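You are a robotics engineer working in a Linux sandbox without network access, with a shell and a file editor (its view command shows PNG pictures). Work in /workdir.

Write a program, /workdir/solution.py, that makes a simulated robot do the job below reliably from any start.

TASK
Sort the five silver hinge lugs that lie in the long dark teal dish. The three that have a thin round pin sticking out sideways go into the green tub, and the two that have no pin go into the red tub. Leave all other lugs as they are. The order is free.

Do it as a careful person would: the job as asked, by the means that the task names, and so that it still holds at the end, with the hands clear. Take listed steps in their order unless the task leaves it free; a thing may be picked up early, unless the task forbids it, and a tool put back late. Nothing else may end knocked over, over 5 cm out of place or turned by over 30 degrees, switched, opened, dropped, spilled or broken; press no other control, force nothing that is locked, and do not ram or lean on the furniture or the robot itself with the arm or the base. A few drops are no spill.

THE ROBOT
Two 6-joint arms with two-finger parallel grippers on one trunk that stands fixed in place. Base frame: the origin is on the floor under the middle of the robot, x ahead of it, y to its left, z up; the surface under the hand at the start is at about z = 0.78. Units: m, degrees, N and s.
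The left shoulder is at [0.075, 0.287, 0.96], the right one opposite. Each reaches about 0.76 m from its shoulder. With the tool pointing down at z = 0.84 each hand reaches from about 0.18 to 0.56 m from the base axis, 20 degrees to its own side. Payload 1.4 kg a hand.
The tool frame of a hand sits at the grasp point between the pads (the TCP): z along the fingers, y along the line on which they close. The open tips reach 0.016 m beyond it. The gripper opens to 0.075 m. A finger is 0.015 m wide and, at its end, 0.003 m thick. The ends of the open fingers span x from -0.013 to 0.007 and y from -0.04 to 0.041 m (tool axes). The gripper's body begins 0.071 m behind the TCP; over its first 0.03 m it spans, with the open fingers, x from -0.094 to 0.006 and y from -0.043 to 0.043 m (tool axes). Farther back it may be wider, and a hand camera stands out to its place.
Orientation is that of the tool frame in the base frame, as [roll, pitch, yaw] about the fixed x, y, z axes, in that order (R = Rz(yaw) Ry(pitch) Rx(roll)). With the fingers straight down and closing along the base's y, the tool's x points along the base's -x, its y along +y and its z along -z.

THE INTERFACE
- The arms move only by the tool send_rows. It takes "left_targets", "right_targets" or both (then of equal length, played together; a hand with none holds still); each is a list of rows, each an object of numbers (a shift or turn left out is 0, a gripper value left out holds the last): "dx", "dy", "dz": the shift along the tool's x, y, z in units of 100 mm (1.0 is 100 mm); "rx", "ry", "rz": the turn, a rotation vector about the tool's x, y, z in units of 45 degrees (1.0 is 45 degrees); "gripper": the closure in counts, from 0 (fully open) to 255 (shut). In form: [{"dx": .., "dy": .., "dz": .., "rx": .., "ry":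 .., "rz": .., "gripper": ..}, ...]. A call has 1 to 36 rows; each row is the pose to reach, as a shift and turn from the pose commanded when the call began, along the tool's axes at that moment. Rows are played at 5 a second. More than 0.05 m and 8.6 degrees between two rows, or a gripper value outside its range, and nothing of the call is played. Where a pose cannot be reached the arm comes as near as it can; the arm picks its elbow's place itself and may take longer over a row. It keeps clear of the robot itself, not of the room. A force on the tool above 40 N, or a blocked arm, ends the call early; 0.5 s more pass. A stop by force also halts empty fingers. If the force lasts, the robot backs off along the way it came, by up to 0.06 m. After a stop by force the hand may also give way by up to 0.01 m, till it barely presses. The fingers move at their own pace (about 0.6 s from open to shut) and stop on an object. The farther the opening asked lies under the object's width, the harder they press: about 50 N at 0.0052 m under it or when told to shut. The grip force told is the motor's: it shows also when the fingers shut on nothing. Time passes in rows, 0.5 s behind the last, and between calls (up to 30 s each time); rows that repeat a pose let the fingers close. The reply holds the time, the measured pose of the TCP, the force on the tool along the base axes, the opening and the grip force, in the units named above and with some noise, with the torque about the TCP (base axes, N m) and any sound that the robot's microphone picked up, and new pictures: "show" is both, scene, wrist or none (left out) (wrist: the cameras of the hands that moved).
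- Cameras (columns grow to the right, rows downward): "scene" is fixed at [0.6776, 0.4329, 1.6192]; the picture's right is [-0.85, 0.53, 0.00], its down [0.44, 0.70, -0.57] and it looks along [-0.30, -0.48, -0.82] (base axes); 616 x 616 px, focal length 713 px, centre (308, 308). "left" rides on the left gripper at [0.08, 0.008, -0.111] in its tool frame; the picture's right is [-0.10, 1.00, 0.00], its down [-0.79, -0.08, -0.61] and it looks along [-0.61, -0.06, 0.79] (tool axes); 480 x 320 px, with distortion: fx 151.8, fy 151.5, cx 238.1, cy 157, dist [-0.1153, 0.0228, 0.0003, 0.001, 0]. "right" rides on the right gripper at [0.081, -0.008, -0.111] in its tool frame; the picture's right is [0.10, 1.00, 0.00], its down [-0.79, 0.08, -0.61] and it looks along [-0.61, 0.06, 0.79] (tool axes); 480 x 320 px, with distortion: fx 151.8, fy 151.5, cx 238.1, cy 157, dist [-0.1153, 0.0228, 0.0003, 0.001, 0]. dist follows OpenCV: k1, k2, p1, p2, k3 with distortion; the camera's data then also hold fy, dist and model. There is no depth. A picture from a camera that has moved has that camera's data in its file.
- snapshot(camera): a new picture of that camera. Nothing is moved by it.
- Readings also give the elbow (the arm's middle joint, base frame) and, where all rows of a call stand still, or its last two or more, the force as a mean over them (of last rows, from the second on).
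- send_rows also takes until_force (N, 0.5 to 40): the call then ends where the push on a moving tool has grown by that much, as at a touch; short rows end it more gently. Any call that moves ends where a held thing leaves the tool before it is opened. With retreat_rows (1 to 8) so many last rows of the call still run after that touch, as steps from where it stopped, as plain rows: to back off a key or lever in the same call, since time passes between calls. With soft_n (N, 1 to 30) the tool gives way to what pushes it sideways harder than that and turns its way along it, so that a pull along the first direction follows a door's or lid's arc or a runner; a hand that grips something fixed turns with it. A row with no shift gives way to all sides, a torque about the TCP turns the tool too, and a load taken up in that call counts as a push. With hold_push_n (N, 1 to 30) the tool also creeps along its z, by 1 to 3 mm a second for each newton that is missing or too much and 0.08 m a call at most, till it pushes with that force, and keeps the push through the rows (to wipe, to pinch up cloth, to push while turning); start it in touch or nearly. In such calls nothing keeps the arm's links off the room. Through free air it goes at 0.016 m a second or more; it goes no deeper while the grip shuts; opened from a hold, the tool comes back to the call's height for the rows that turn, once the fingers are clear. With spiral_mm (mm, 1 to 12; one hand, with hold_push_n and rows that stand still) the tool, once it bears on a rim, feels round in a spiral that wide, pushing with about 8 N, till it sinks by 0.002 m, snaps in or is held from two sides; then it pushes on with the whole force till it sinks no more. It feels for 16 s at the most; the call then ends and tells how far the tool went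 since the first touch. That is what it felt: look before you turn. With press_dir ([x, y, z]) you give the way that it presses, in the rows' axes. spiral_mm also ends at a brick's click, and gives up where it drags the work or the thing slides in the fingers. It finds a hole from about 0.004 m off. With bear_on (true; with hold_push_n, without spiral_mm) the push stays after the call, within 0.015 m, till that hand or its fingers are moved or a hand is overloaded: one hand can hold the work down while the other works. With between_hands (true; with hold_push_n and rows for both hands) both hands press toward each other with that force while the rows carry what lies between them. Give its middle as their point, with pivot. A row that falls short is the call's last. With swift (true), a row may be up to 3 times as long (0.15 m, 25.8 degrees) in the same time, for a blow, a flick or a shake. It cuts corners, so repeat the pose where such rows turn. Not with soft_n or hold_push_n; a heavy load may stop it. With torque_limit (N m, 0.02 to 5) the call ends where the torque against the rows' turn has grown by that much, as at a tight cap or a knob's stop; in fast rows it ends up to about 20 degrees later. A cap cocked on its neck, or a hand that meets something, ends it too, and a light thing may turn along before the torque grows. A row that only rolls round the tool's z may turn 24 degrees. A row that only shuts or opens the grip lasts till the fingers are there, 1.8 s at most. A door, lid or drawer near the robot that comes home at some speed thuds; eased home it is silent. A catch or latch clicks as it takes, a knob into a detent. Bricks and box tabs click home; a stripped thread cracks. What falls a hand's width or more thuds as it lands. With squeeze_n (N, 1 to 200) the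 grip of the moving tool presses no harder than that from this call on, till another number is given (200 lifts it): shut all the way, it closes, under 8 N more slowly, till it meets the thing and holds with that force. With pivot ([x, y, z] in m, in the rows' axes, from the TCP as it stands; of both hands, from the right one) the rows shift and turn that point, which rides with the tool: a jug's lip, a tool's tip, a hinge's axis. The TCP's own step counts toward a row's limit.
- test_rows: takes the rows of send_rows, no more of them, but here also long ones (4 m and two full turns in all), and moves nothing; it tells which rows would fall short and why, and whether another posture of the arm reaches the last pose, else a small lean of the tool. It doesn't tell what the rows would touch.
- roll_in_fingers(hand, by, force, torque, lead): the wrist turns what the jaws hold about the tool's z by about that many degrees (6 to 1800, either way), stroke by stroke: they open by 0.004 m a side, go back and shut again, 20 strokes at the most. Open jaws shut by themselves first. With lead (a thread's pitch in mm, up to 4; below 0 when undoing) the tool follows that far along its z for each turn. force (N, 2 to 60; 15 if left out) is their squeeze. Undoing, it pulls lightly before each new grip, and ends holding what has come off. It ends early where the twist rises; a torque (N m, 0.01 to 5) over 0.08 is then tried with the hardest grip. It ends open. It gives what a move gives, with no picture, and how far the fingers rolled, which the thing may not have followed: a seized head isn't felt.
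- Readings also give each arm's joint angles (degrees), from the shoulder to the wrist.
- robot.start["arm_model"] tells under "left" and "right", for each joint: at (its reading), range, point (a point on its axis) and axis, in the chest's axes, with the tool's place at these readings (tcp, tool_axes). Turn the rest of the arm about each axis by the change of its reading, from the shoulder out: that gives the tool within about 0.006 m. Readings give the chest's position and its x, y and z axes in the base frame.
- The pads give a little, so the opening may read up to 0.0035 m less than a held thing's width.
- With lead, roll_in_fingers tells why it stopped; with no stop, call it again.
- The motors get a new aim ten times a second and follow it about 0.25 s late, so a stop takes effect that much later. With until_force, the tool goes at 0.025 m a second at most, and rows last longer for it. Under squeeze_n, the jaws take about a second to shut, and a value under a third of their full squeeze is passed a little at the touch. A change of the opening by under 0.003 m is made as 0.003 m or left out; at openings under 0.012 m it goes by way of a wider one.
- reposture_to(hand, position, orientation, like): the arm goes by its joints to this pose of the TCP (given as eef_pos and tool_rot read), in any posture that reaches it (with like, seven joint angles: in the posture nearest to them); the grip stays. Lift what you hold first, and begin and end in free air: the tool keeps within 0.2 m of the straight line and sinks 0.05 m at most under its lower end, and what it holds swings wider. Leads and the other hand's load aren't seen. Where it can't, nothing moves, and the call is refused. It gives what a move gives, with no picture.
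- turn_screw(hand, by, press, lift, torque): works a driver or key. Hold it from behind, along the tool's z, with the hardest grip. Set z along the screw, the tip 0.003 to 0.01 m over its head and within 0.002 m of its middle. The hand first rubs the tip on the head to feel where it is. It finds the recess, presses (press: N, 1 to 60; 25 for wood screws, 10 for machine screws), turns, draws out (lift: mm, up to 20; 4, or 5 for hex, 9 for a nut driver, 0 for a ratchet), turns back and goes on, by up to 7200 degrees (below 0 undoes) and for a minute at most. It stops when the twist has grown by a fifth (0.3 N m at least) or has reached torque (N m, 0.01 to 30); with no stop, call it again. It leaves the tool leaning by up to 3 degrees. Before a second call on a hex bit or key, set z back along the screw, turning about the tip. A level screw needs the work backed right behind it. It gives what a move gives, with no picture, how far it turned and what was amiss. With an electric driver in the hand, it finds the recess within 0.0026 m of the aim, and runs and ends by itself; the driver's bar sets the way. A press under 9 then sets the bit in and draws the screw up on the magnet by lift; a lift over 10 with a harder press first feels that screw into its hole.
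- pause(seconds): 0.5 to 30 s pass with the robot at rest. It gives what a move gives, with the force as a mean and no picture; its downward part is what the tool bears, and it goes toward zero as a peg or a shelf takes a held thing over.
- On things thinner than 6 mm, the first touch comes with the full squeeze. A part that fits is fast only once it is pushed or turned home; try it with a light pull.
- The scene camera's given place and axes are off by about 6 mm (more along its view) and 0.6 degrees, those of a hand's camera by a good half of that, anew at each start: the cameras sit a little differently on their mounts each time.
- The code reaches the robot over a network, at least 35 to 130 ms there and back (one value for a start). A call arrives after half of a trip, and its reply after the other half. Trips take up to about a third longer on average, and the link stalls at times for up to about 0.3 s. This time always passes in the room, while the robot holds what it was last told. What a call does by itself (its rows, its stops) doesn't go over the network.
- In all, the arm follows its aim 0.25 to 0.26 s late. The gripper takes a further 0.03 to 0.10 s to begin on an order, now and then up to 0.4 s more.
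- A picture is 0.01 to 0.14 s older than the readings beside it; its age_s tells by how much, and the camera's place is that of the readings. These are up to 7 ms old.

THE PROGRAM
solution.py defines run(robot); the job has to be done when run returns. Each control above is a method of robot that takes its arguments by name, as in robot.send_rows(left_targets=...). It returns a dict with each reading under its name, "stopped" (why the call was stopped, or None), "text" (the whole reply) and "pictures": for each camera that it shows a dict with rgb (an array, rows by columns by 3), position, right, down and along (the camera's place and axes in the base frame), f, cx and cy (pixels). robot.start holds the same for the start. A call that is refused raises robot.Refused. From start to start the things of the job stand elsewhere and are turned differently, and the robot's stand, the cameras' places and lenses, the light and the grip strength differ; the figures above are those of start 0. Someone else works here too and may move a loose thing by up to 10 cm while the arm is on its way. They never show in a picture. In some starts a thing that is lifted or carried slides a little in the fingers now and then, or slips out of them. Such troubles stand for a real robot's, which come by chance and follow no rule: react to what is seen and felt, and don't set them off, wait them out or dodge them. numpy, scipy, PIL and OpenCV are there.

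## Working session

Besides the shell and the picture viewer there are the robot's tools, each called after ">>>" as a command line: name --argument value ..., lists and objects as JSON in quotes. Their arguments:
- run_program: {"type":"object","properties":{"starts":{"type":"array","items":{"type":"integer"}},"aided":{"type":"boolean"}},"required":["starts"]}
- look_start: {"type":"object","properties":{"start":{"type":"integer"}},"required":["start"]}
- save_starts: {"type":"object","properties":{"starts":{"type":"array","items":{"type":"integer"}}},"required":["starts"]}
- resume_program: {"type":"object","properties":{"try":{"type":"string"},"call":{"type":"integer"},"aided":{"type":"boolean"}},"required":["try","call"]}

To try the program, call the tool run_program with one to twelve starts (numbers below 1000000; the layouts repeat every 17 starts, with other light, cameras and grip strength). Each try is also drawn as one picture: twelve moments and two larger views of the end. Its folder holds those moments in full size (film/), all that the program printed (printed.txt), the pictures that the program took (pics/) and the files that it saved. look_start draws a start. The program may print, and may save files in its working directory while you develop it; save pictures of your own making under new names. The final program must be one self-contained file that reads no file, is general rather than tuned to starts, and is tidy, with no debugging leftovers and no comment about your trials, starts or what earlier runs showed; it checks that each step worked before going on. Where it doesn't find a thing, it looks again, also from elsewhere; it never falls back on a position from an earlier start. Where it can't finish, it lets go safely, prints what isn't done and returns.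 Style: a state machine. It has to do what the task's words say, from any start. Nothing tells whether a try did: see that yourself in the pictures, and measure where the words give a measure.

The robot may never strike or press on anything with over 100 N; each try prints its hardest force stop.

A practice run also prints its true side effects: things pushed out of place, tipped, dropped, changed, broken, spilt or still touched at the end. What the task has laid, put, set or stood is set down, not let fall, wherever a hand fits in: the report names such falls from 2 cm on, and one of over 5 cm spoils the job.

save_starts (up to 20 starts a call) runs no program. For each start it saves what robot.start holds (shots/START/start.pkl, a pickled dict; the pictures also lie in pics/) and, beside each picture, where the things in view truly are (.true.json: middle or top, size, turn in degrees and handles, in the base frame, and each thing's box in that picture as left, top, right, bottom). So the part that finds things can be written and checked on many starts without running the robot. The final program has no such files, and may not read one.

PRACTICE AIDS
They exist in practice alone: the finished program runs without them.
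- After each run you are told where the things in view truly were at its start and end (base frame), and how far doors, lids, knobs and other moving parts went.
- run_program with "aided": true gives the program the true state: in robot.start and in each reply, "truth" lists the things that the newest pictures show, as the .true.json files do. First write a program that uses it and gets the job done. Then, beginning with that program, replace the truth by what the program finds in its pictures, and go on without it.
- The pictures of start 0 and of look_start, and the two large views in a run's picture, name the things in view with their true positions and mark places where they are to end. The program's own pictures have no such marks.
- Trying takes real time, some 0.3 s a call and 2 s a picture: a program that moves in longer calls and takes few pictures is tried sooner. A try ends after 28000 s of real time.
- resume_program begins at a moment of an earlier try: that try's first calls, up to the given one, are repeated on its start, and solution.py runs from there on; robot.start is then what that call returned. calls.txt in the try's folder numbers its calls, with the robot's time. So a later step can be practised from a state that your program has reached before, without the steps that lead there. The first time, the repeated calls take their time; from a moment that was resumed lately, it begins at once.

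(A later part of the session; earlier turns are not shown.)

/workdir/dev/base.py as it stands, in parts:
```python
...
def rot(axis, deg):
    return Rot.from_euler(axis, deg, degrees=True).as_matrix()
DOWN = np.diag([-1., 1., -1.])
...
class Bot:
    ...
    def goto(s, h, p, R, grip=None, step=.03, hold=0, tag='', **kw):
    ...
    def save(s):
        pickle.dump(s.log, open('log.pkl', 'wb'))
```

View /workdir/dev/z.png

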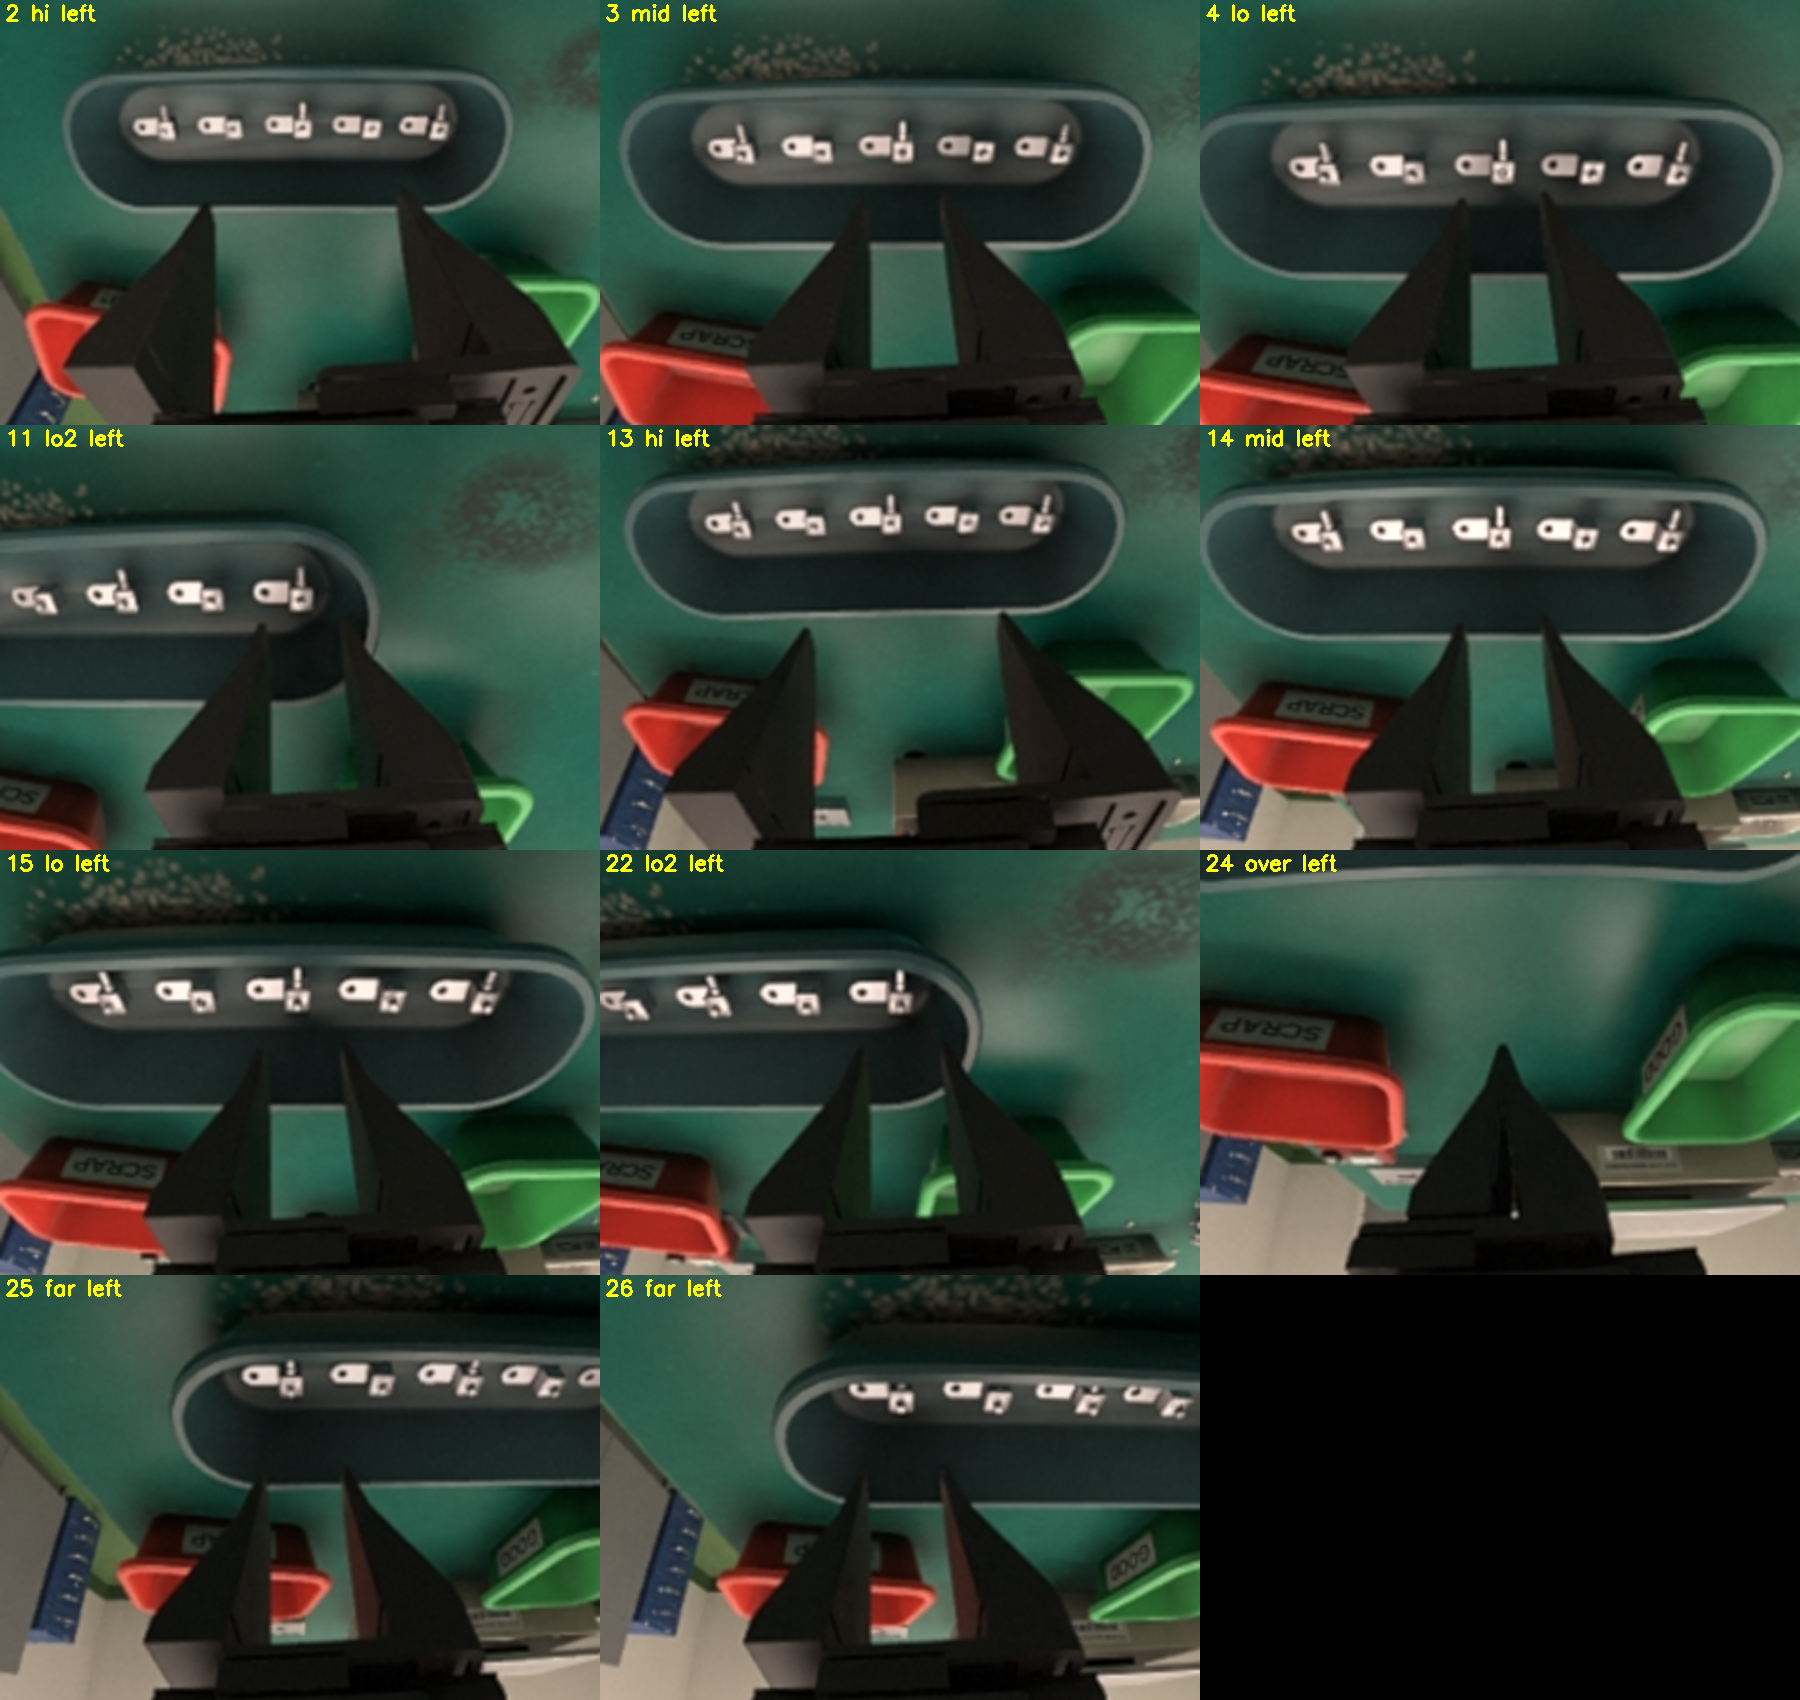

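View /workdir/runs/002_start0/film.png

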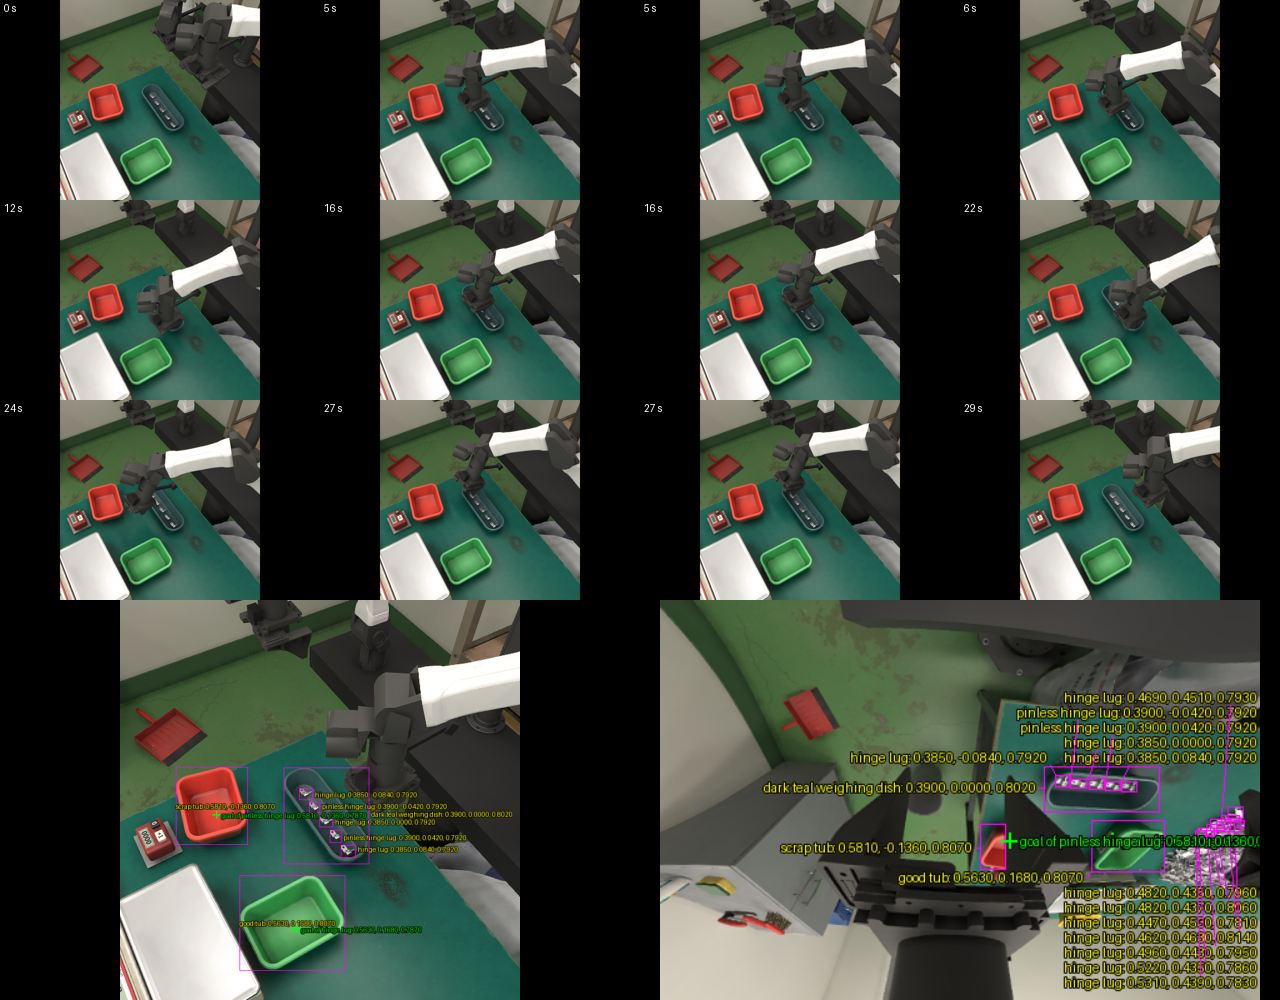

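```bash
cd /workdir; cat > dev/geo.py <<'E'
import sys; sys.path.insert(0,'dev')
from base import *
from scipy import ndimage as ndi
from scipy.optimize import least_squares
np.set_printoptions(suppress=True,precision=4,linewidth=170)
class Cam:
    def __init__(s,p):
        s.rgb=p['rgb']; s.c=np.array(p['position'],float)
        s.R=Rot.from_matrix(np.array([p['right'],p['down'],p['along']]).T).as_matrix()
        s.f=np.array([p['f'],p.get('fy',p['f'])]); s.pp=np.array([p['cx'],p['cy']]); s.d=np.array(p.get('dist',np.zeros(5)),float)
    def proj(s,P):
        q=(P-s.c)@s.R; x=q[...,0]/q[...,2]; y=q[...,1]/q[...,2]
        k1,k2,p1,p2,k3=s.d; r=x*x+y*y; g=1+r*(k1+r*(k2+r*k3))
        return np.stack([x*g+2*p1*x*y+p2*(r+2*x*x),y*g+p1*(r+2*y*y)+2*p2*x*y],-1)*s.f+s.pp-.5
    def moved(s,v,pivot):
        import copy
        o=copy.copy(s); Q=Rot.from_rotvec(v[3:6]).as_matrix(); o.R=Q@s.R; o.c=Q@(s.c-pivot)+pivot+v[:3]; return o
    def ortho(s,c,z,w,h,res):
        xs=c[0]+(np.arange(int(h/res))-int(h/res)/2)*res; ys=c[1]+(np.arange(int(w/res))-int(w/res)/2)*res
        P=np.stack(np.broadcast_arrays(xs[:,None],ys[None],z),-1); uv=s.proj(P).astype(np.float32)
        return cv2.remap(s.rgb,uv[...,0],uv[...,1],cv2.INTER_CUBIC)
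def stadium(hl,hw,r,n=120):
    a,b=hl-r,hw-r; P=[];N=[]
    for k,(sx,sy) in enumerate([(1,1),(-1,1),(-1,-1),(1,-1)]):
        t=np.linspace(k*np.pi/2,(k+1)*np.pi/2,30); nn=np.c_[np.cos(t),np.sin(t)]; N.append(nn); P.append(nn*r+[sx*a,sy*b])
    P=np.vstack(P+[P[0][:1]]);N=np.vstack(N+[N[0][:1]]); s=np.r_[0,np.cumsum(np.linalg.norm(np.diff(P,axis=0),axis=1)+1e-9)]
    t=np.linspace(0,s[-1],n,endpoint=False)
    return np.c_[[np.interp(t,s,P[:,k]) for k in (0,1)]].T,np.c_[[np.interp(t,s,N[:,k]) for k in (0,1)]].T
def fitrim(cam,c,tcp,inset=.002,v=None):
    P,N=stadium(.125-inset,.0425-inset,.0425-inset); P=np.c_[c[0]+P[:,1],c[1]+P[:,0],np.full(len(P),.825)]; N=np.c_[N[:,1],N[:,0],0*N[:,0]]
    g=cam.rgb.astype(np.float32).min(2); g=cv2.GaussianBlur(g,(0,0),.8)
    v=np.zeros(6) if v is None else v
    for rng in (14,10,7,4,3,3):
        cm=cam.moved(v,tcp); uv=cm.proj(P); T=cm.proj(P+1e-4*np.cross([0,0,1],N))-uv; n=np.c_[T[:,1],-T[:,0]]; n/=np.linalg.norm(n,axis=1)[:,None]
        o=np.arange(-rng-3,rng+3.01,.25); S=uv[:,None]+o[None,:,None]*n[:,None]
        I=ndi.map_coordinates(g,[S[...,1],S[...,0]],order=3)
        rd=I[:,12:-12]-np.maximum(I[:,:-24],I[:,24:]); r2=np.where(rd>4,I[:,12:-12]-.5*(I[:,:-24]+I[:,24:]),0)*(I[:,12:-12]<170); k=r2.argmax(1); ok=r2.max(1)>8
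        tgt=uv+o[12:-12][k][:,None]*n
        f=lambda v:np.r_[((cam.moved(v,tcp).proj(P)-tgt)*n).sum(1)[ok],v[:3]/.01*.3,v[3:]/.08*.3]
        r=least_squares(f,v,loss='cauchy',f_scale=max(.4,rng/6),x_scale=[.01]*3+[.1]*3); v=r.x
    return v,np.median(np.abs(r.fun[:-6])),ok.mean(),P
if __name__=='__main__':
    L=pickle.load(open(sys.argv[1]+'/log.pkl','rb')); out=[]
    c=[t for t in L[0][2]['truth'] if 'dish' in t['name']][0]['centre']
    for i,(tag,kw,r,_) in enumerate(L):
        for n,p in r.get('pictures',{}).items():
            if n=='scene': continue
            cam=Cam(p); tcp=np.array(r[n+'_eef_pos']); v,e,ok,P=fitrim(cam,c,tcp)
            print(i,tag,n,tcp,np.round(v[:3]*1e3,1),np.round(np.degrees(v[3:]),1),round(e,2),round(ok,2))
            cm=cam.moved(v,tcp); o=cm.ortho(c,.787,.26,.08,.0003)
            for k in range(-2,3):
                cv2.rectangle(o,(int((.13+k*.042-.014)/.0003),int((.04-.0055)/.0003)),(int((.13+k*.042+.014)/.0003),int((.04+.0055)/.0003)),(255,0,0),1)
            out.append(o)
    while len(out)%2: out.append(out[0]*0)
    cv2.imwrite('dev/z.png',np.vstack([np.hstack(out[i:i+2]) for i in range(0,len(out),2)])[...,::-1])
E
python3 dev/geo.py runs/002_start0
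```

```text
0 start right [ 0.2559 -0.0923  1.0264] [-70.9  17.9 -37.4] [ -4.1 -15.2  -4.6] 0.23 0.73
0 start left [0.2572 0.0876 1.0265] [-6.6 -0.8  1.3] [ 0.2 -0.1  5.2] 0.04 0.88
2 hi left [0.3889 0.0076 0.9038] [-7.8 -2.9  2.3] [-0.1 -2.3  5.4] 0.03 0.97
3 mid left [0.3902 0.007  0.8653] [-4.3 -2.7  2.8] [ 0.3 -1.3  5.4] 0.24 0.91
4 lo left [0.3895 0.0071 0.8416] [-2.8 -1.3  2.4] [-0.1 -1.2  5.2] 0.24 0.84
11 lo2 left [0.3898 0.0923 0.8408] [-3.1 -2.6  3.1] [ 0.1 -1.3  5.4] 0.24 0.92
13 hi left [0.3888 0.0106 0.894 ] [-6.3 -1.3  1.1] [-1.  -1.1  5. ] 0.22 0.93
14 mid left [0.3919 0.0073 0.8672] [-4.  -0.1  1.5] [-1.3 -0.6  5.1] 0.16 0.95
15 lo left [0.3915 0.0084 0.8399] [-3.  -1.4  1.4] [-1.  -0.2  5.2] 0.23 0.91
22 lo2 left [0.3894 0.092  0.843 ] [-4.6 -2.3  2. ] [-1.  -0.2  5.1] 0.23 0.93
24 over left [0.4806 0.0091 0.8741] [  8.2  -2.1 -12.3] [-0.6 10.2  5.3] 0.06 0.5
25 far left [ 0.3882 -0.0744  0.8633] [-3.7 -1.2 -1.3] [-1.4  0.1  4.9] 0.22 0.88
26 far left [ 0.3899 -0.0778  0.8489] [-3.1 -0.7  0.1] [-1.8  0.4  4.6] 0.1 0.89
```

View /workdir/dev/z.png

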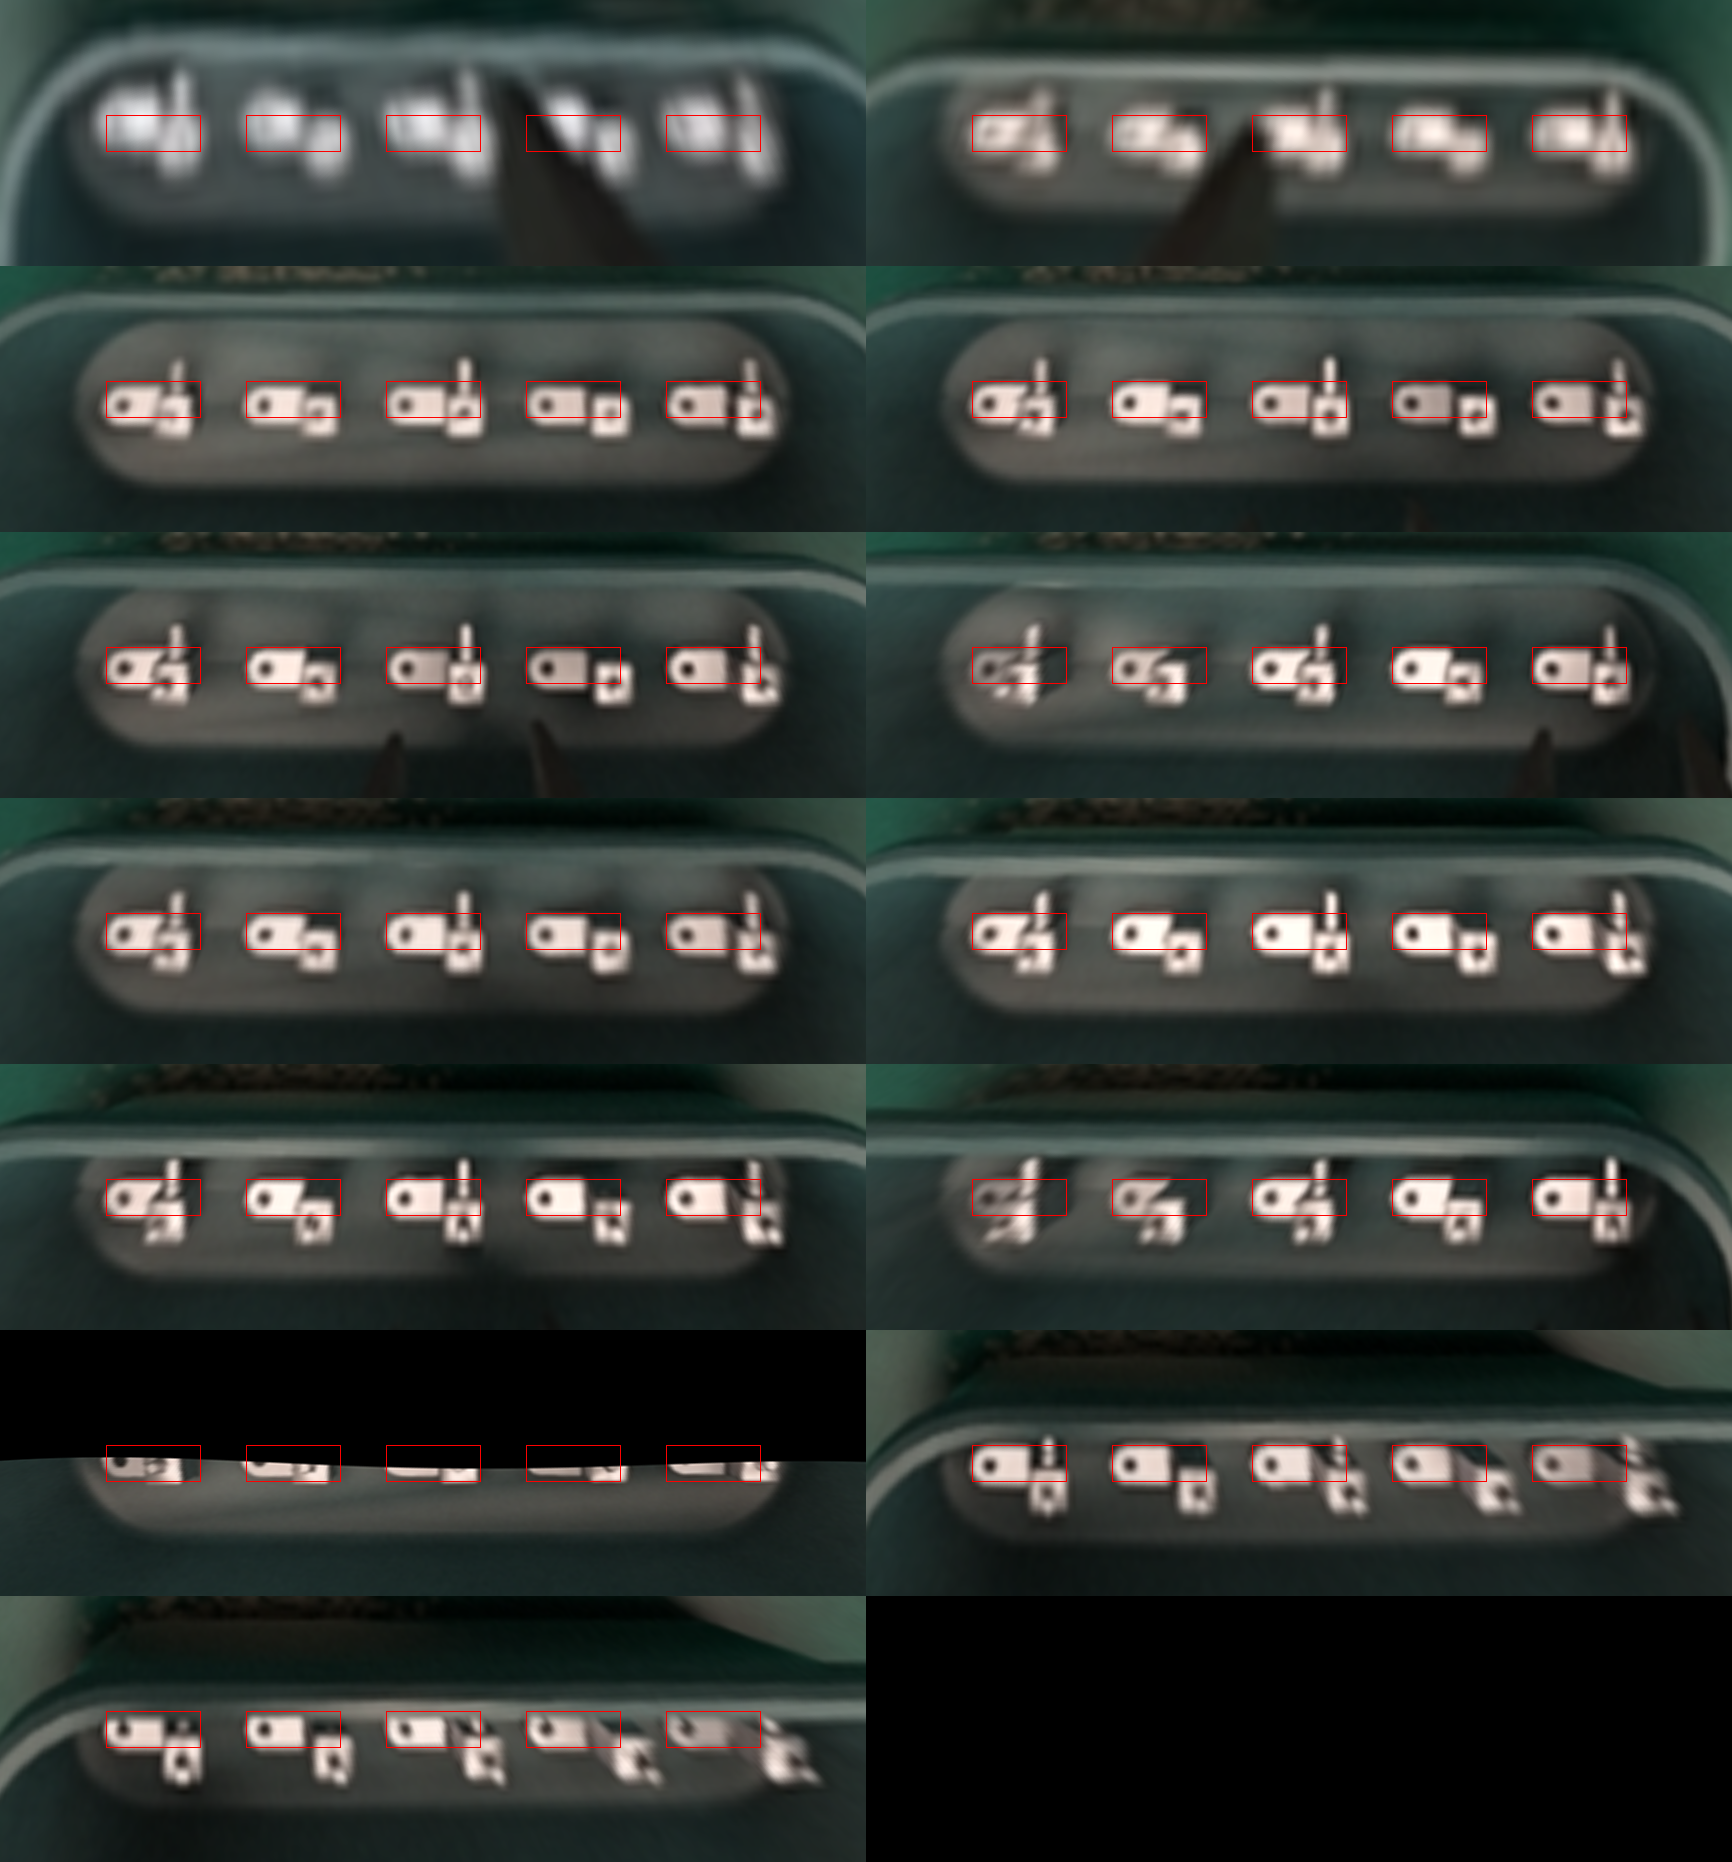

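```bash
cd /workdir; (cat dev/base.py; sed -e '1,2d' -e '/^if __name__/,$d' dev/geo.py) > solution.py; cat >> solution.py <<'E'

def run(robot):
    b = Bot(robot)
    dx, dy = .39, 0.
    b.goto('right', [.33, -.10, .90], DOWN, grip=0)
    b.goto('left', [.33, .05, .86], DOWN, grip=0, show='wrist', tag='shut')
    b.goto('right', [.33, -.085, .90], DOWN, show='wrist', tag='finger')
    b.goto('right', [.28, -.3, 1.0], DOWN)
    R = rot('y', -10) @ DOWN
    b.goto('left', [dx, dy + .009, .87], R, grip=.022, show='wrist', tag='hi')
    b.goto('left', [dx+.003, dy + .010, .825], R, tag='lo')
    for k in range(4): b.goto('left', [dx+.003, dy + .010, .825], R, tag='still', hold=2 * k)
    b.goto('left', [dx+.003, dy + .010, .825], R, tag='lo', show='wrist')
    for z in np.arange(.812, .789, -.002):
        b.goto('left', [dx+.003, dy + .010, z], R, tag='dn', hold=2, show='wrist')
    b.goto('left', [dx+.003, dy + .010, .798], R, tag='up', hold=2, show='wrist')
    b.goto('left', [dx+.003, dy + .010, .798], R, grip=0, tag='grip', show='wrist')
    b.goto('left', [dx+.003, dy + .010, .87], R, tag='lift', show='wrist')
    R = rot('y', -20) @ DOWN
    b.goto('left', [.55, .168, .87], R, tag='tub', show='both')
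    b.goto('left', [.55, .168, .82], R, tag='tub', show='wrist')
    r = b.goto('left', [.55, .168, .79], R, tag='touch', step=.004, until_force=5, show='wrist')
    print(r['text'])
    b.goto('left', *b.cmd['left'], tag='still', hold=2)
    b.goto('left', *b.cmd['left'], grip=.025, tag='open', show='wrist')
    b.goto('left', [.55, .168, .87], R, tag='tub', show='both')
    b.goto('left', [.3, .2, .95], DOWN, show='both')
    b.save()
E
```

```text
(no output)
```

>>> run_program --starts '[0]' --aided true

```text
start 0: the program ran to its end; ended at 43 s after 33 calls; force stops 0; side effects: none; picture: runs/003_start0/film.png
truly, at the start (base frame, m): hinge lug middle [0.385, 0.084, 0.792], turned -90.0 degrees; good tub middle [0.563, 0.168, 0.807], turned 178.0 degrees; hinge lug middle [0.385, 0.0, 0.792], turned -90.0 degrees; hinge lug middle [0.385, -0.084, 0.792], turned -90.0 degrees; pinless hinge lug middle [0.39, 0.042, 0.792], turned -90.0 degrees; scrap tub middle [0.581, -0.136, 0.807], turned -103.0 degrees; pinless hinge lug middle [0.39, -0.042, 0.792], turned -90.0 degrees; dark teal weighing dish middle [0.39, 0.0, 0.802], turned -90.0 degrees
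truly, at the end (base frame, m): hinge lug middle [0.386, 0.084, 0.792], turned -90.0 degrees; good tub middle [0.563, 0.168, 0.807], turned 178.0 degrees; hinge lug middle [0.546, 0.158, 0.792], turned -86.0 degrees; hinge lug middle [0.387, -0.084, 0.792], turned -90.0 degrees; pinless hinge lug middle [0.391, 0.042, 0.792], turned -90.0 degrees; scrap tub middle [0.581, -0.136, 0.807], turned -103.0 degrees; pinless hinge lug middle [0.391, -0.042, 0.792], turned -90.0 degrees; dark teal weighing dish middle [0.391, 0.0, 0.802], turned -90.0 degrees; hinge lug middle [0.438, 0.461, 0.808], turned 158.0 degrees; hinge lug middle [0.482, 0.435, 0.796], turned 138.0 degrees; hinge lug middle [0.444, 0.464, 0.802], turned 34.0 degrees; hinge lug middle [0.447, 0.453, 0.781], turned -154.0 degrees; hinge lug middle [0.462, 0.463, 0.814], turned 107.0 degrees; hinge lug middle [0.482, 0.437, 0.806], turned -125.0 degrees; hinge lug middle [0.469, 0.451, 0.793], turned -81.0 degrees; hinge lug middle [0.43, 0.476, 0.781], turned 114.0 degrees
truly, parts that move: count key slides from 0 (shut) to 5 (open) mm: -0 at the start, -0 to -0 on the way, -0 at the end; reset key slides from 0 (shut) to 5 (open) mm: -0 at the start, -0 to -0 on the way, -0 at the end
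 -2.2 14.6] deg [-0.8 -0.3 -0. ] F [1.2, -0.7, 5.8] w 0.0218 0.1 None
dn left t 29.0 cmd [0.393 0.01  0.79 ] err mm [ 2.  -2.7 16.4] deg [-0.9 -0.4 -0.1] F [2.9, -0.9, 5.9] w 0.0218 0.0 None
up left t 30.1 cmd [0.393 0.01  0.798] err mm [ 2.  -2.7  8.8] deg [-0.9 -0.4 -0.1] F [0.4, -0.1, 4.1] w 0.0218 0.1 None
grip left t 31.1 cmd [0.393 0.01  0.798] err mm [ 1.5 -3.5  8.8] deg [-1.  -0.4 -0.2] F [-0.4, 0.4, 2.0] w 0.0089 50.2 None
lift left t 32.2 cmd [0.393 0.01  0.87 ] err mm [-2.9  0.8 -6.1] deg [ 0.2  1.1 -0.2] F [-0.8, 0.9, -3.4] w 0.0089 49.8 None
tub left t 34.4 cmd [0.55  0.168 0.87 ] err mm [-0.4  0.1  4. ] deg [ 0.  -0.3  0.4] F [-11.5, 3.5, -1.1] w 0.0089 50.0 None
tub left t 35.4 cmd [0.55  0.168 0.82 ] err mm [ 2.9 -1.1  6.4] deg [-0.1 -0.7  0.4] F [3.2, -1.0, 1.7] w 0.0089 49.6 None
touch left t 37.6 cmd [0.55  0.168 0.79 ] err mm [ 2.7 -0.7 17.7] deg [ 0.  -0.7  0.4] F [-8.1, 2.7, -0.1] w 0.0089 49.8 stopped in row 8 (left hand): the force on the tool changed by as much as was asked; the commanded pose now lies on the row's line, as far along as the tool got
time: 37.6
left_eef_pos: [0.5527, 0.1673, 0.8077]
left_tool_rot: [180.0, 20.7, -179.6]
left_wrist_force: [-8.1, 2.7, -0.1]
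left_ft_torque: [0.03, -0.06, 0.01]
left_width: 0.0089
left_finger_force: 49.8
left_joint angles: [15.6, 51.8, 0.0, 69.3, 39.0, 95.6, 15.0]
left_elbow: [0.279, 0.239, 1.1229]
right_eef_pos: [0.282, -0.3122, 0.9968]
right_tool_rot: [-179.4, -0.3, 179.8]
right_wrist_force: [-0.4, 0.1, -0.2]
right_ft_torque: [-0.03, 0.01, -0.01]
right_width: 0.0
right_finger_force: 35.5
right_joint angles: [-2.3, -1.0, 0.0, 101.8, 79.4, 90.6, -2.0]
right_elbow: [0.0752, -0.3011, 1.2241]
left joints allow a turn about the tool's z of: [130.0, -100.0]
chest position: [0.0001, -0.0001, 0.96]
chest axes: [[1.0, 0.0, 0.0], [0.0, 1.0, 0.0], [0.0, 0.0, 1.0]]
stopped in row 8 (left hand): the force on the tool changed by as much as was asked; the commanded pose now lies on the row's line, as far along as the tool got
still left t 38.7 cmd [0.55  0.168 0.79 ] err mm [ 2.7 -0.5 17.9] deg [-0.1 -0.6  0.1] F [-2.4, 0.4, -0.1] w 0.0089 50.5 None
open left t 39.7 cmd [0.55  0.168 0.79 ] err mm [ 2.  -0.3 17.7] deg [-0.1 -0.5  0.1] F [-2.4, 0.2, 0.2] w 0.0248 0.2 None
tub left t 40.9 cmd [0.55  0.168 0.87 ] err mm [-1.4  0.9  8.7] deg [0.4 1.  0.1] F [-6.7, 2.8, -2.9] w 0.0248 0.0 None
 left t 43.2 cmd [0.3  0.2  0.95] err mm [ 3.2  0.8 17.4] deg [ 0.3 -0.2  0.1] F [3.3, -1.4, 0.6] w 0.0248 0.1 None
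```

```bash
cd /workdir; head -24 runs/003_start0/printed.txt; python3 dev/geo.py runs/003_start0; cat > dev/t.py <<'E'
import sys; sys.path.insert(0,'dev')
from geo import *
L=pickle.load(open('runs/003_start0/log.pkl','rb'))
r=L[3][2]; cam=Cam(r['pictures']['right']); p=np.array(r['left_eef_pos']); R=rot('xyz',r['left_tool_rot'])
xs=np.arange(-.12,.12,.0004); zs=np.arange(-.16,.04,.0004)
P=np.stack(np.broadcast_arrays(xs[None],-.003,zs[:,None]),-1)@R.T+p; uv=cam.proj(P).astype(np.float32)
o=cv2.remap(cam.rgb,uv[...,0],uv[...,1],cv2.INTER_CUBIC); o=(255*(o/255.)**.55).astype(np.uint8)
for x in range(0,600,25):
    for z in range(0,500,25): cv2.circle(o,(x,z),3 if (x,z)==(300,400) else 1,(255,255,0),-1)
out=[o[:500,:600]]
for i in (24,26,27,29,32):
    im=L[i][2]['pictures']['left']['rgb']; 
    out.append(cv2.resize(im[85:185,180:300],None,fx=5,fy=5,interpolation=cv2.INTER_CUBIC) if i<29 else cv2.resize(im[20:270,90:390],None,fx=2,fy=2,interpolation=cv2.INTER_CUBIC))
cv2.imwrite('dev/z.png',np.vstack([np.hstack(out[:3]),np.hstack(out[3:])])[...,::-1])
E
python3 dev/t.py
```

```text
 right t 1.6 cmd [ 0.33 -0.1   0.9 ] err mm [-0.3  0.7  5.6] deg [ 0.2 -0.3 -0.1] F [-0.7, 0.1, 1.7] w 0.0 35.4 None
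shut left t 3.5 cmd [0.33 0.05 0.86] err mm [-2.6 -0.1  2. ] deg [-0.1  0.4  0.1] F [-5.8, 2.9, 0.2] w 0.0 34.7 None
finger right t 4.3 cmd [ 0.33  -0.085  0.9  ] err mm [ -1.6 -12.9   2.7] deg [-0.1  0.1  0. ] F [-3.3, -2.8, -0.7] w 0.0 35.4 None
 right t 6.6 cmd [ 0.28 -0.3   1.  ] err mm [  1.  -12.   -4.3] deg [-0.6  0.7 -0.2] F [-0.7, 0.6, -2.7] w 0.0 36.0 None
hi left t 7.8 cmd [0.39  0.009 0.87 ] err mm [0.  2.1 2.4] deg [-0.4  0.1 -0.2] F [-5.8, 5.6, -0.5] w 0.0218 0.1 None
lo left t 8.7 cmd [0.393 0.01  0.825] err mm [ 2.6 -0.9  7.9] deg [-0.8 -0.3  0.1] F [-3.8, 1.9, 2.1] w 0.0218 0.1 None
still left t 9.5 cmd [0.393 0.01  0.825] err mm [ 2.3 -1.3  8. ] deg [-0.8 -0.3  0.1] F [0.4, 0.6, 2.1] w 0.0218 0.0 None
still left t 10.6 cmd [0.393 0.01  0.825] err mm [ 2.3 -1.2  7.9] deg [-0.8 -0.3  0.1] F [-0.5, 1.4, 1.8] w 0.0218 0.0 None
still left t 12.2 cmd [0.393 0.01  0.825] err mm [ 2.2 -1.2  7.8] deg [-0.8 -0.3  0.1] F [-1.8, -0.3, 1.8] w 0.0218 0.0 None
still left t 14.1 cmd [0.393 0.01  0.825] err mm [ 2.2 -1.1  7.6] deg [-0.7 -0.2  0.1] F [-1.0, 0.0, 1.0] w 0.0218 0.1 None
lo left t 14.9 cmd [0.393 0.01  0.825] err mm [ 2.1 -1.1  7.6] deg [-0.7 -0.2  0.1] F [-0.7, 1.1, 1.8] w 0.0218 0.0 None
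dn left t 16.0 cmd [0.393 0.01  0.812] err mm [ 2.2 -1.3  7.4] deg [-0.7 -0.2 -0. ] F [-0.2, -0.3, 1.3] w 0.0218 0.1 None
dn left t 17.2 cmd [0.393 0.01  0.81 ] err mm [ 2.5 -1.9  7.9] deg [-0.7 -0.2 -0. ] F [0.4, -0.7, 1.3] w 0.0218 0.0 None
dn left t 18.4 cmd [0.393 0.01  0.808] err mm [ 1.5 -2.1  6.8] deg [-0.7 -0.2 -0. ] F [0.1, -0.7, 1.9] w 0.0218 0.0 None
dn left t 19.5 cmd [0.393 0.01  0.806] err mm [ 2.3 -2.2  6.8] deg [-0.7 -0.3 -0. ] F [0.6, -0.2, 1.4] w 0.0218 0.0 None
dn left t 20.7 cmd [0.393 0.01  0.804] err mm [ 1.7 -2.2  8. ] deg [-0.8 -0.3 -0. ] F [1.0, 0.0, 3.2] w 0.0218 0.0 None
dn left t 21.8 cmd [0.393 0.01  0.802] err mm [ 1.8 -2.2  9.8] deg [-0.8 -0.3 -0. ] F [-1.0, 1.0, 2.6] w 0.0218 0.1 None
dn left t 23.0 cmd [0.393 0.01  0.8  ] err mm [ 2.  -2.1  9.2] deg [-0.8 -0.3 -0. ] F [-0.8, 0.2, 3.0] w 0.0218 0.1 None
dn left t 24.1 cmd [0.393 0.01  0.798] err mm [ 2.1 -1.8  9.3] deg [-0.7 -0.3 -0. ] F [-0.2, 0.2, 2.9] w 0.0218 0.0 None
dn left t 25.3 cmd [0.393 0.01  0.796] err mm [ 2.  -1.8 10.9] deg [-0.7 -0.3 -0. ] F [-2.2, 0.7, 3.4] w 0.0218 0.1 None
dn left t 26.7 cmd [0.393 0.01  0.794] err mm [ 1.8 -2.4 13. ] deg [-0.8 -0.3 -0. ] F [4.0, -3.9, 4.1] w 0.0218 0.1 None
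dn left t 27.8 cmd [0.393 0.01  0.792] err mm [ 2.  -2.2 14.6] deg [-0.8 -0.3 -0. ] F [1.2, -0.7, 5.8] w 0.0218 0.1 None
dn left t 29.0 cmd [0.393 0.01  0.79 ] err mm [ 2.  -2.7 16.4] deg [-0.9 -0.4 -0.1] F [2.9, -0.9, 5.9] w 0.0218 0.0 None
up left t 30.1 cmd [0.393 0.01  0.798] err mm [ 2.  -2.7  8.8] deg [-0.9 -0.4 -0.1] F [0.4, -0.1, 4.1] w 0.0218 0.1 None
0 start right [ 0.2559 -0.0923  1.0264] [-70.9  17.9 -37.4] [ -4.1 -15.2  -4.6] 0.23 0.73
0 start left [0.2572 0.0876 1.0265] [-6.6 -0.8  1.3] [ 0.2 -0.1  5.2] 0.04 0.88
2 shut left [0.3274 0.0499 0.862 ] [-3.5 -3.1  2.2] [ 0.4 -0.2  5.4] 0.16 0.79
3 finger right [ 0.3284 -0.0979  0.9027] [-3.1 -1.7  1. ] [-1.9 -1.1 -2. ] 0.03 0.69
5 hi left [0.39   0.0111 0.8724] [-4.3  0.   2. ] [-1.  -1.1  5.1] 0.25 0.93
11 lo left [0.3951 0.0089 0.8326] [-3.1 -1.1  1.9] [-0.9 -0.6  5.1] 0.26 0.91
12 dn left [0.3952 0.0087 0.8194] [-2.7 -1.5  2. ] [-0.7 -0.2  5.2] 0.25 0.88
13 dn left [0.3955 0.0081 0.8179] [-2.3 -1.1  1.8] [-0.8 -0.1  5.1] 0.24 0.88
14 dn left [0.3945 0.0079 0.8148] [-1.9 -0.9  2. ] [-0.7 -0.1  5.3] 0.22 0.85
15 dn left [0.3953 0.0078 0.8128] [-2.1 -0.7  1.9] [-0.7 -0.   5.2] 0.24 0.84
16 dn left [0.3947 0.0078 0.812 ] [-2. -1.  2.] [-0.7 -0.1  5.3] 0.25 0.86
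17 dn left [0.3948 0.0078 0.8118] [-2.1 -1.   2.2] [-0.7 -0.1  5.3] 0.25 0.86
18 dn left [0.395  0.0079 0.8092] [-3.5 -1.2  0.9] [-0.8 -1.9  5.2] 0.23 0.82
19 dn left [0.3951 0.0082 0.8073] [-3.9 -0.8  0.3] [-0.8 -2.7  5.1] 0.25 0.77
20 dn left [0.395  0.0082 0.8069] [-4.2 -0.7  0.2] [-0.9 -2.9  5.1] 0.28 0.78
21 dn left [0.3948 0.0076 0.807 ] [-3.9 -0.2  0.3] [-0.8 -2.9  5.2] 0.27 0.8
22 dn left [0.395  0.0078 0.8066] [-4.2 -0.5  0.5] [-0.9 -2.9  5.1] 0.25 0.78
23 dn left [0.395  0.0073 0.8064] [-4.4 -0.6  0.6] [-0.8 -2.9  5.2] 0.25 0.78
24 up left [0.395  0.0073 0.8068] [-4.5 -0.5  0.3] [-0.8 -2.8  5.1] 0.25 0.79
25 grip left [0.3945 0.0065 0.8068] [-4.  -0.8  1.1] [-0.8 -1.3  5.1] 0.26 0.83
26 lift left [0.3901 0.0108 0.8639] [-5.9 -1.3  1.1] [-0.6 -1.1  5.3] 0.23 0.9
27 tub left [0.5496 0.1681 0.874 ] [0. 0. 0.] [0. 0. 0.] nan 0.0
28 tub left [0.5529 0.1669 0.8264] [0. 0. 0.] [0. 0. 0.] nan 0.0
29 touch left [0.5527 0.1673 0.8077] [0. 0. 0.] [0. 0. 0.] nan 0.0
31 open left [0.552  0.1677 0.8077] [0. 0. 0.] [0. 0. 0.] nan 0.0
32 tub left [0.5486 0.1689 0.8787] [0. 0. 0.] [0. 0. 0.] nan 0.0
33 send_rows left [0.3032 0.2008 0.9674] [-9.1 -2.5  4.5] [ 0.2 -0.6  5.5] 0.04 0.97
numpy/_core/fromnumeric.py:3860: RuntimeWarning: Mean of empty slice.
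  return _methods._mean(a, axis=axis, dtype=dtype,
numpy/_core/_methods.py:144: RuntimeWarning: invalid value encountered in scalar divide
  ret = ret.dtype.type(ret / rcount)
/workdir/dev/geo.py:20: RuntimeWarning: overflow encountered in cast
  P=np.stack(np.broadcast_arrays(xs[:,None],ys[None],z),-1); uv=s.proj(P).astype(np.float32)
```

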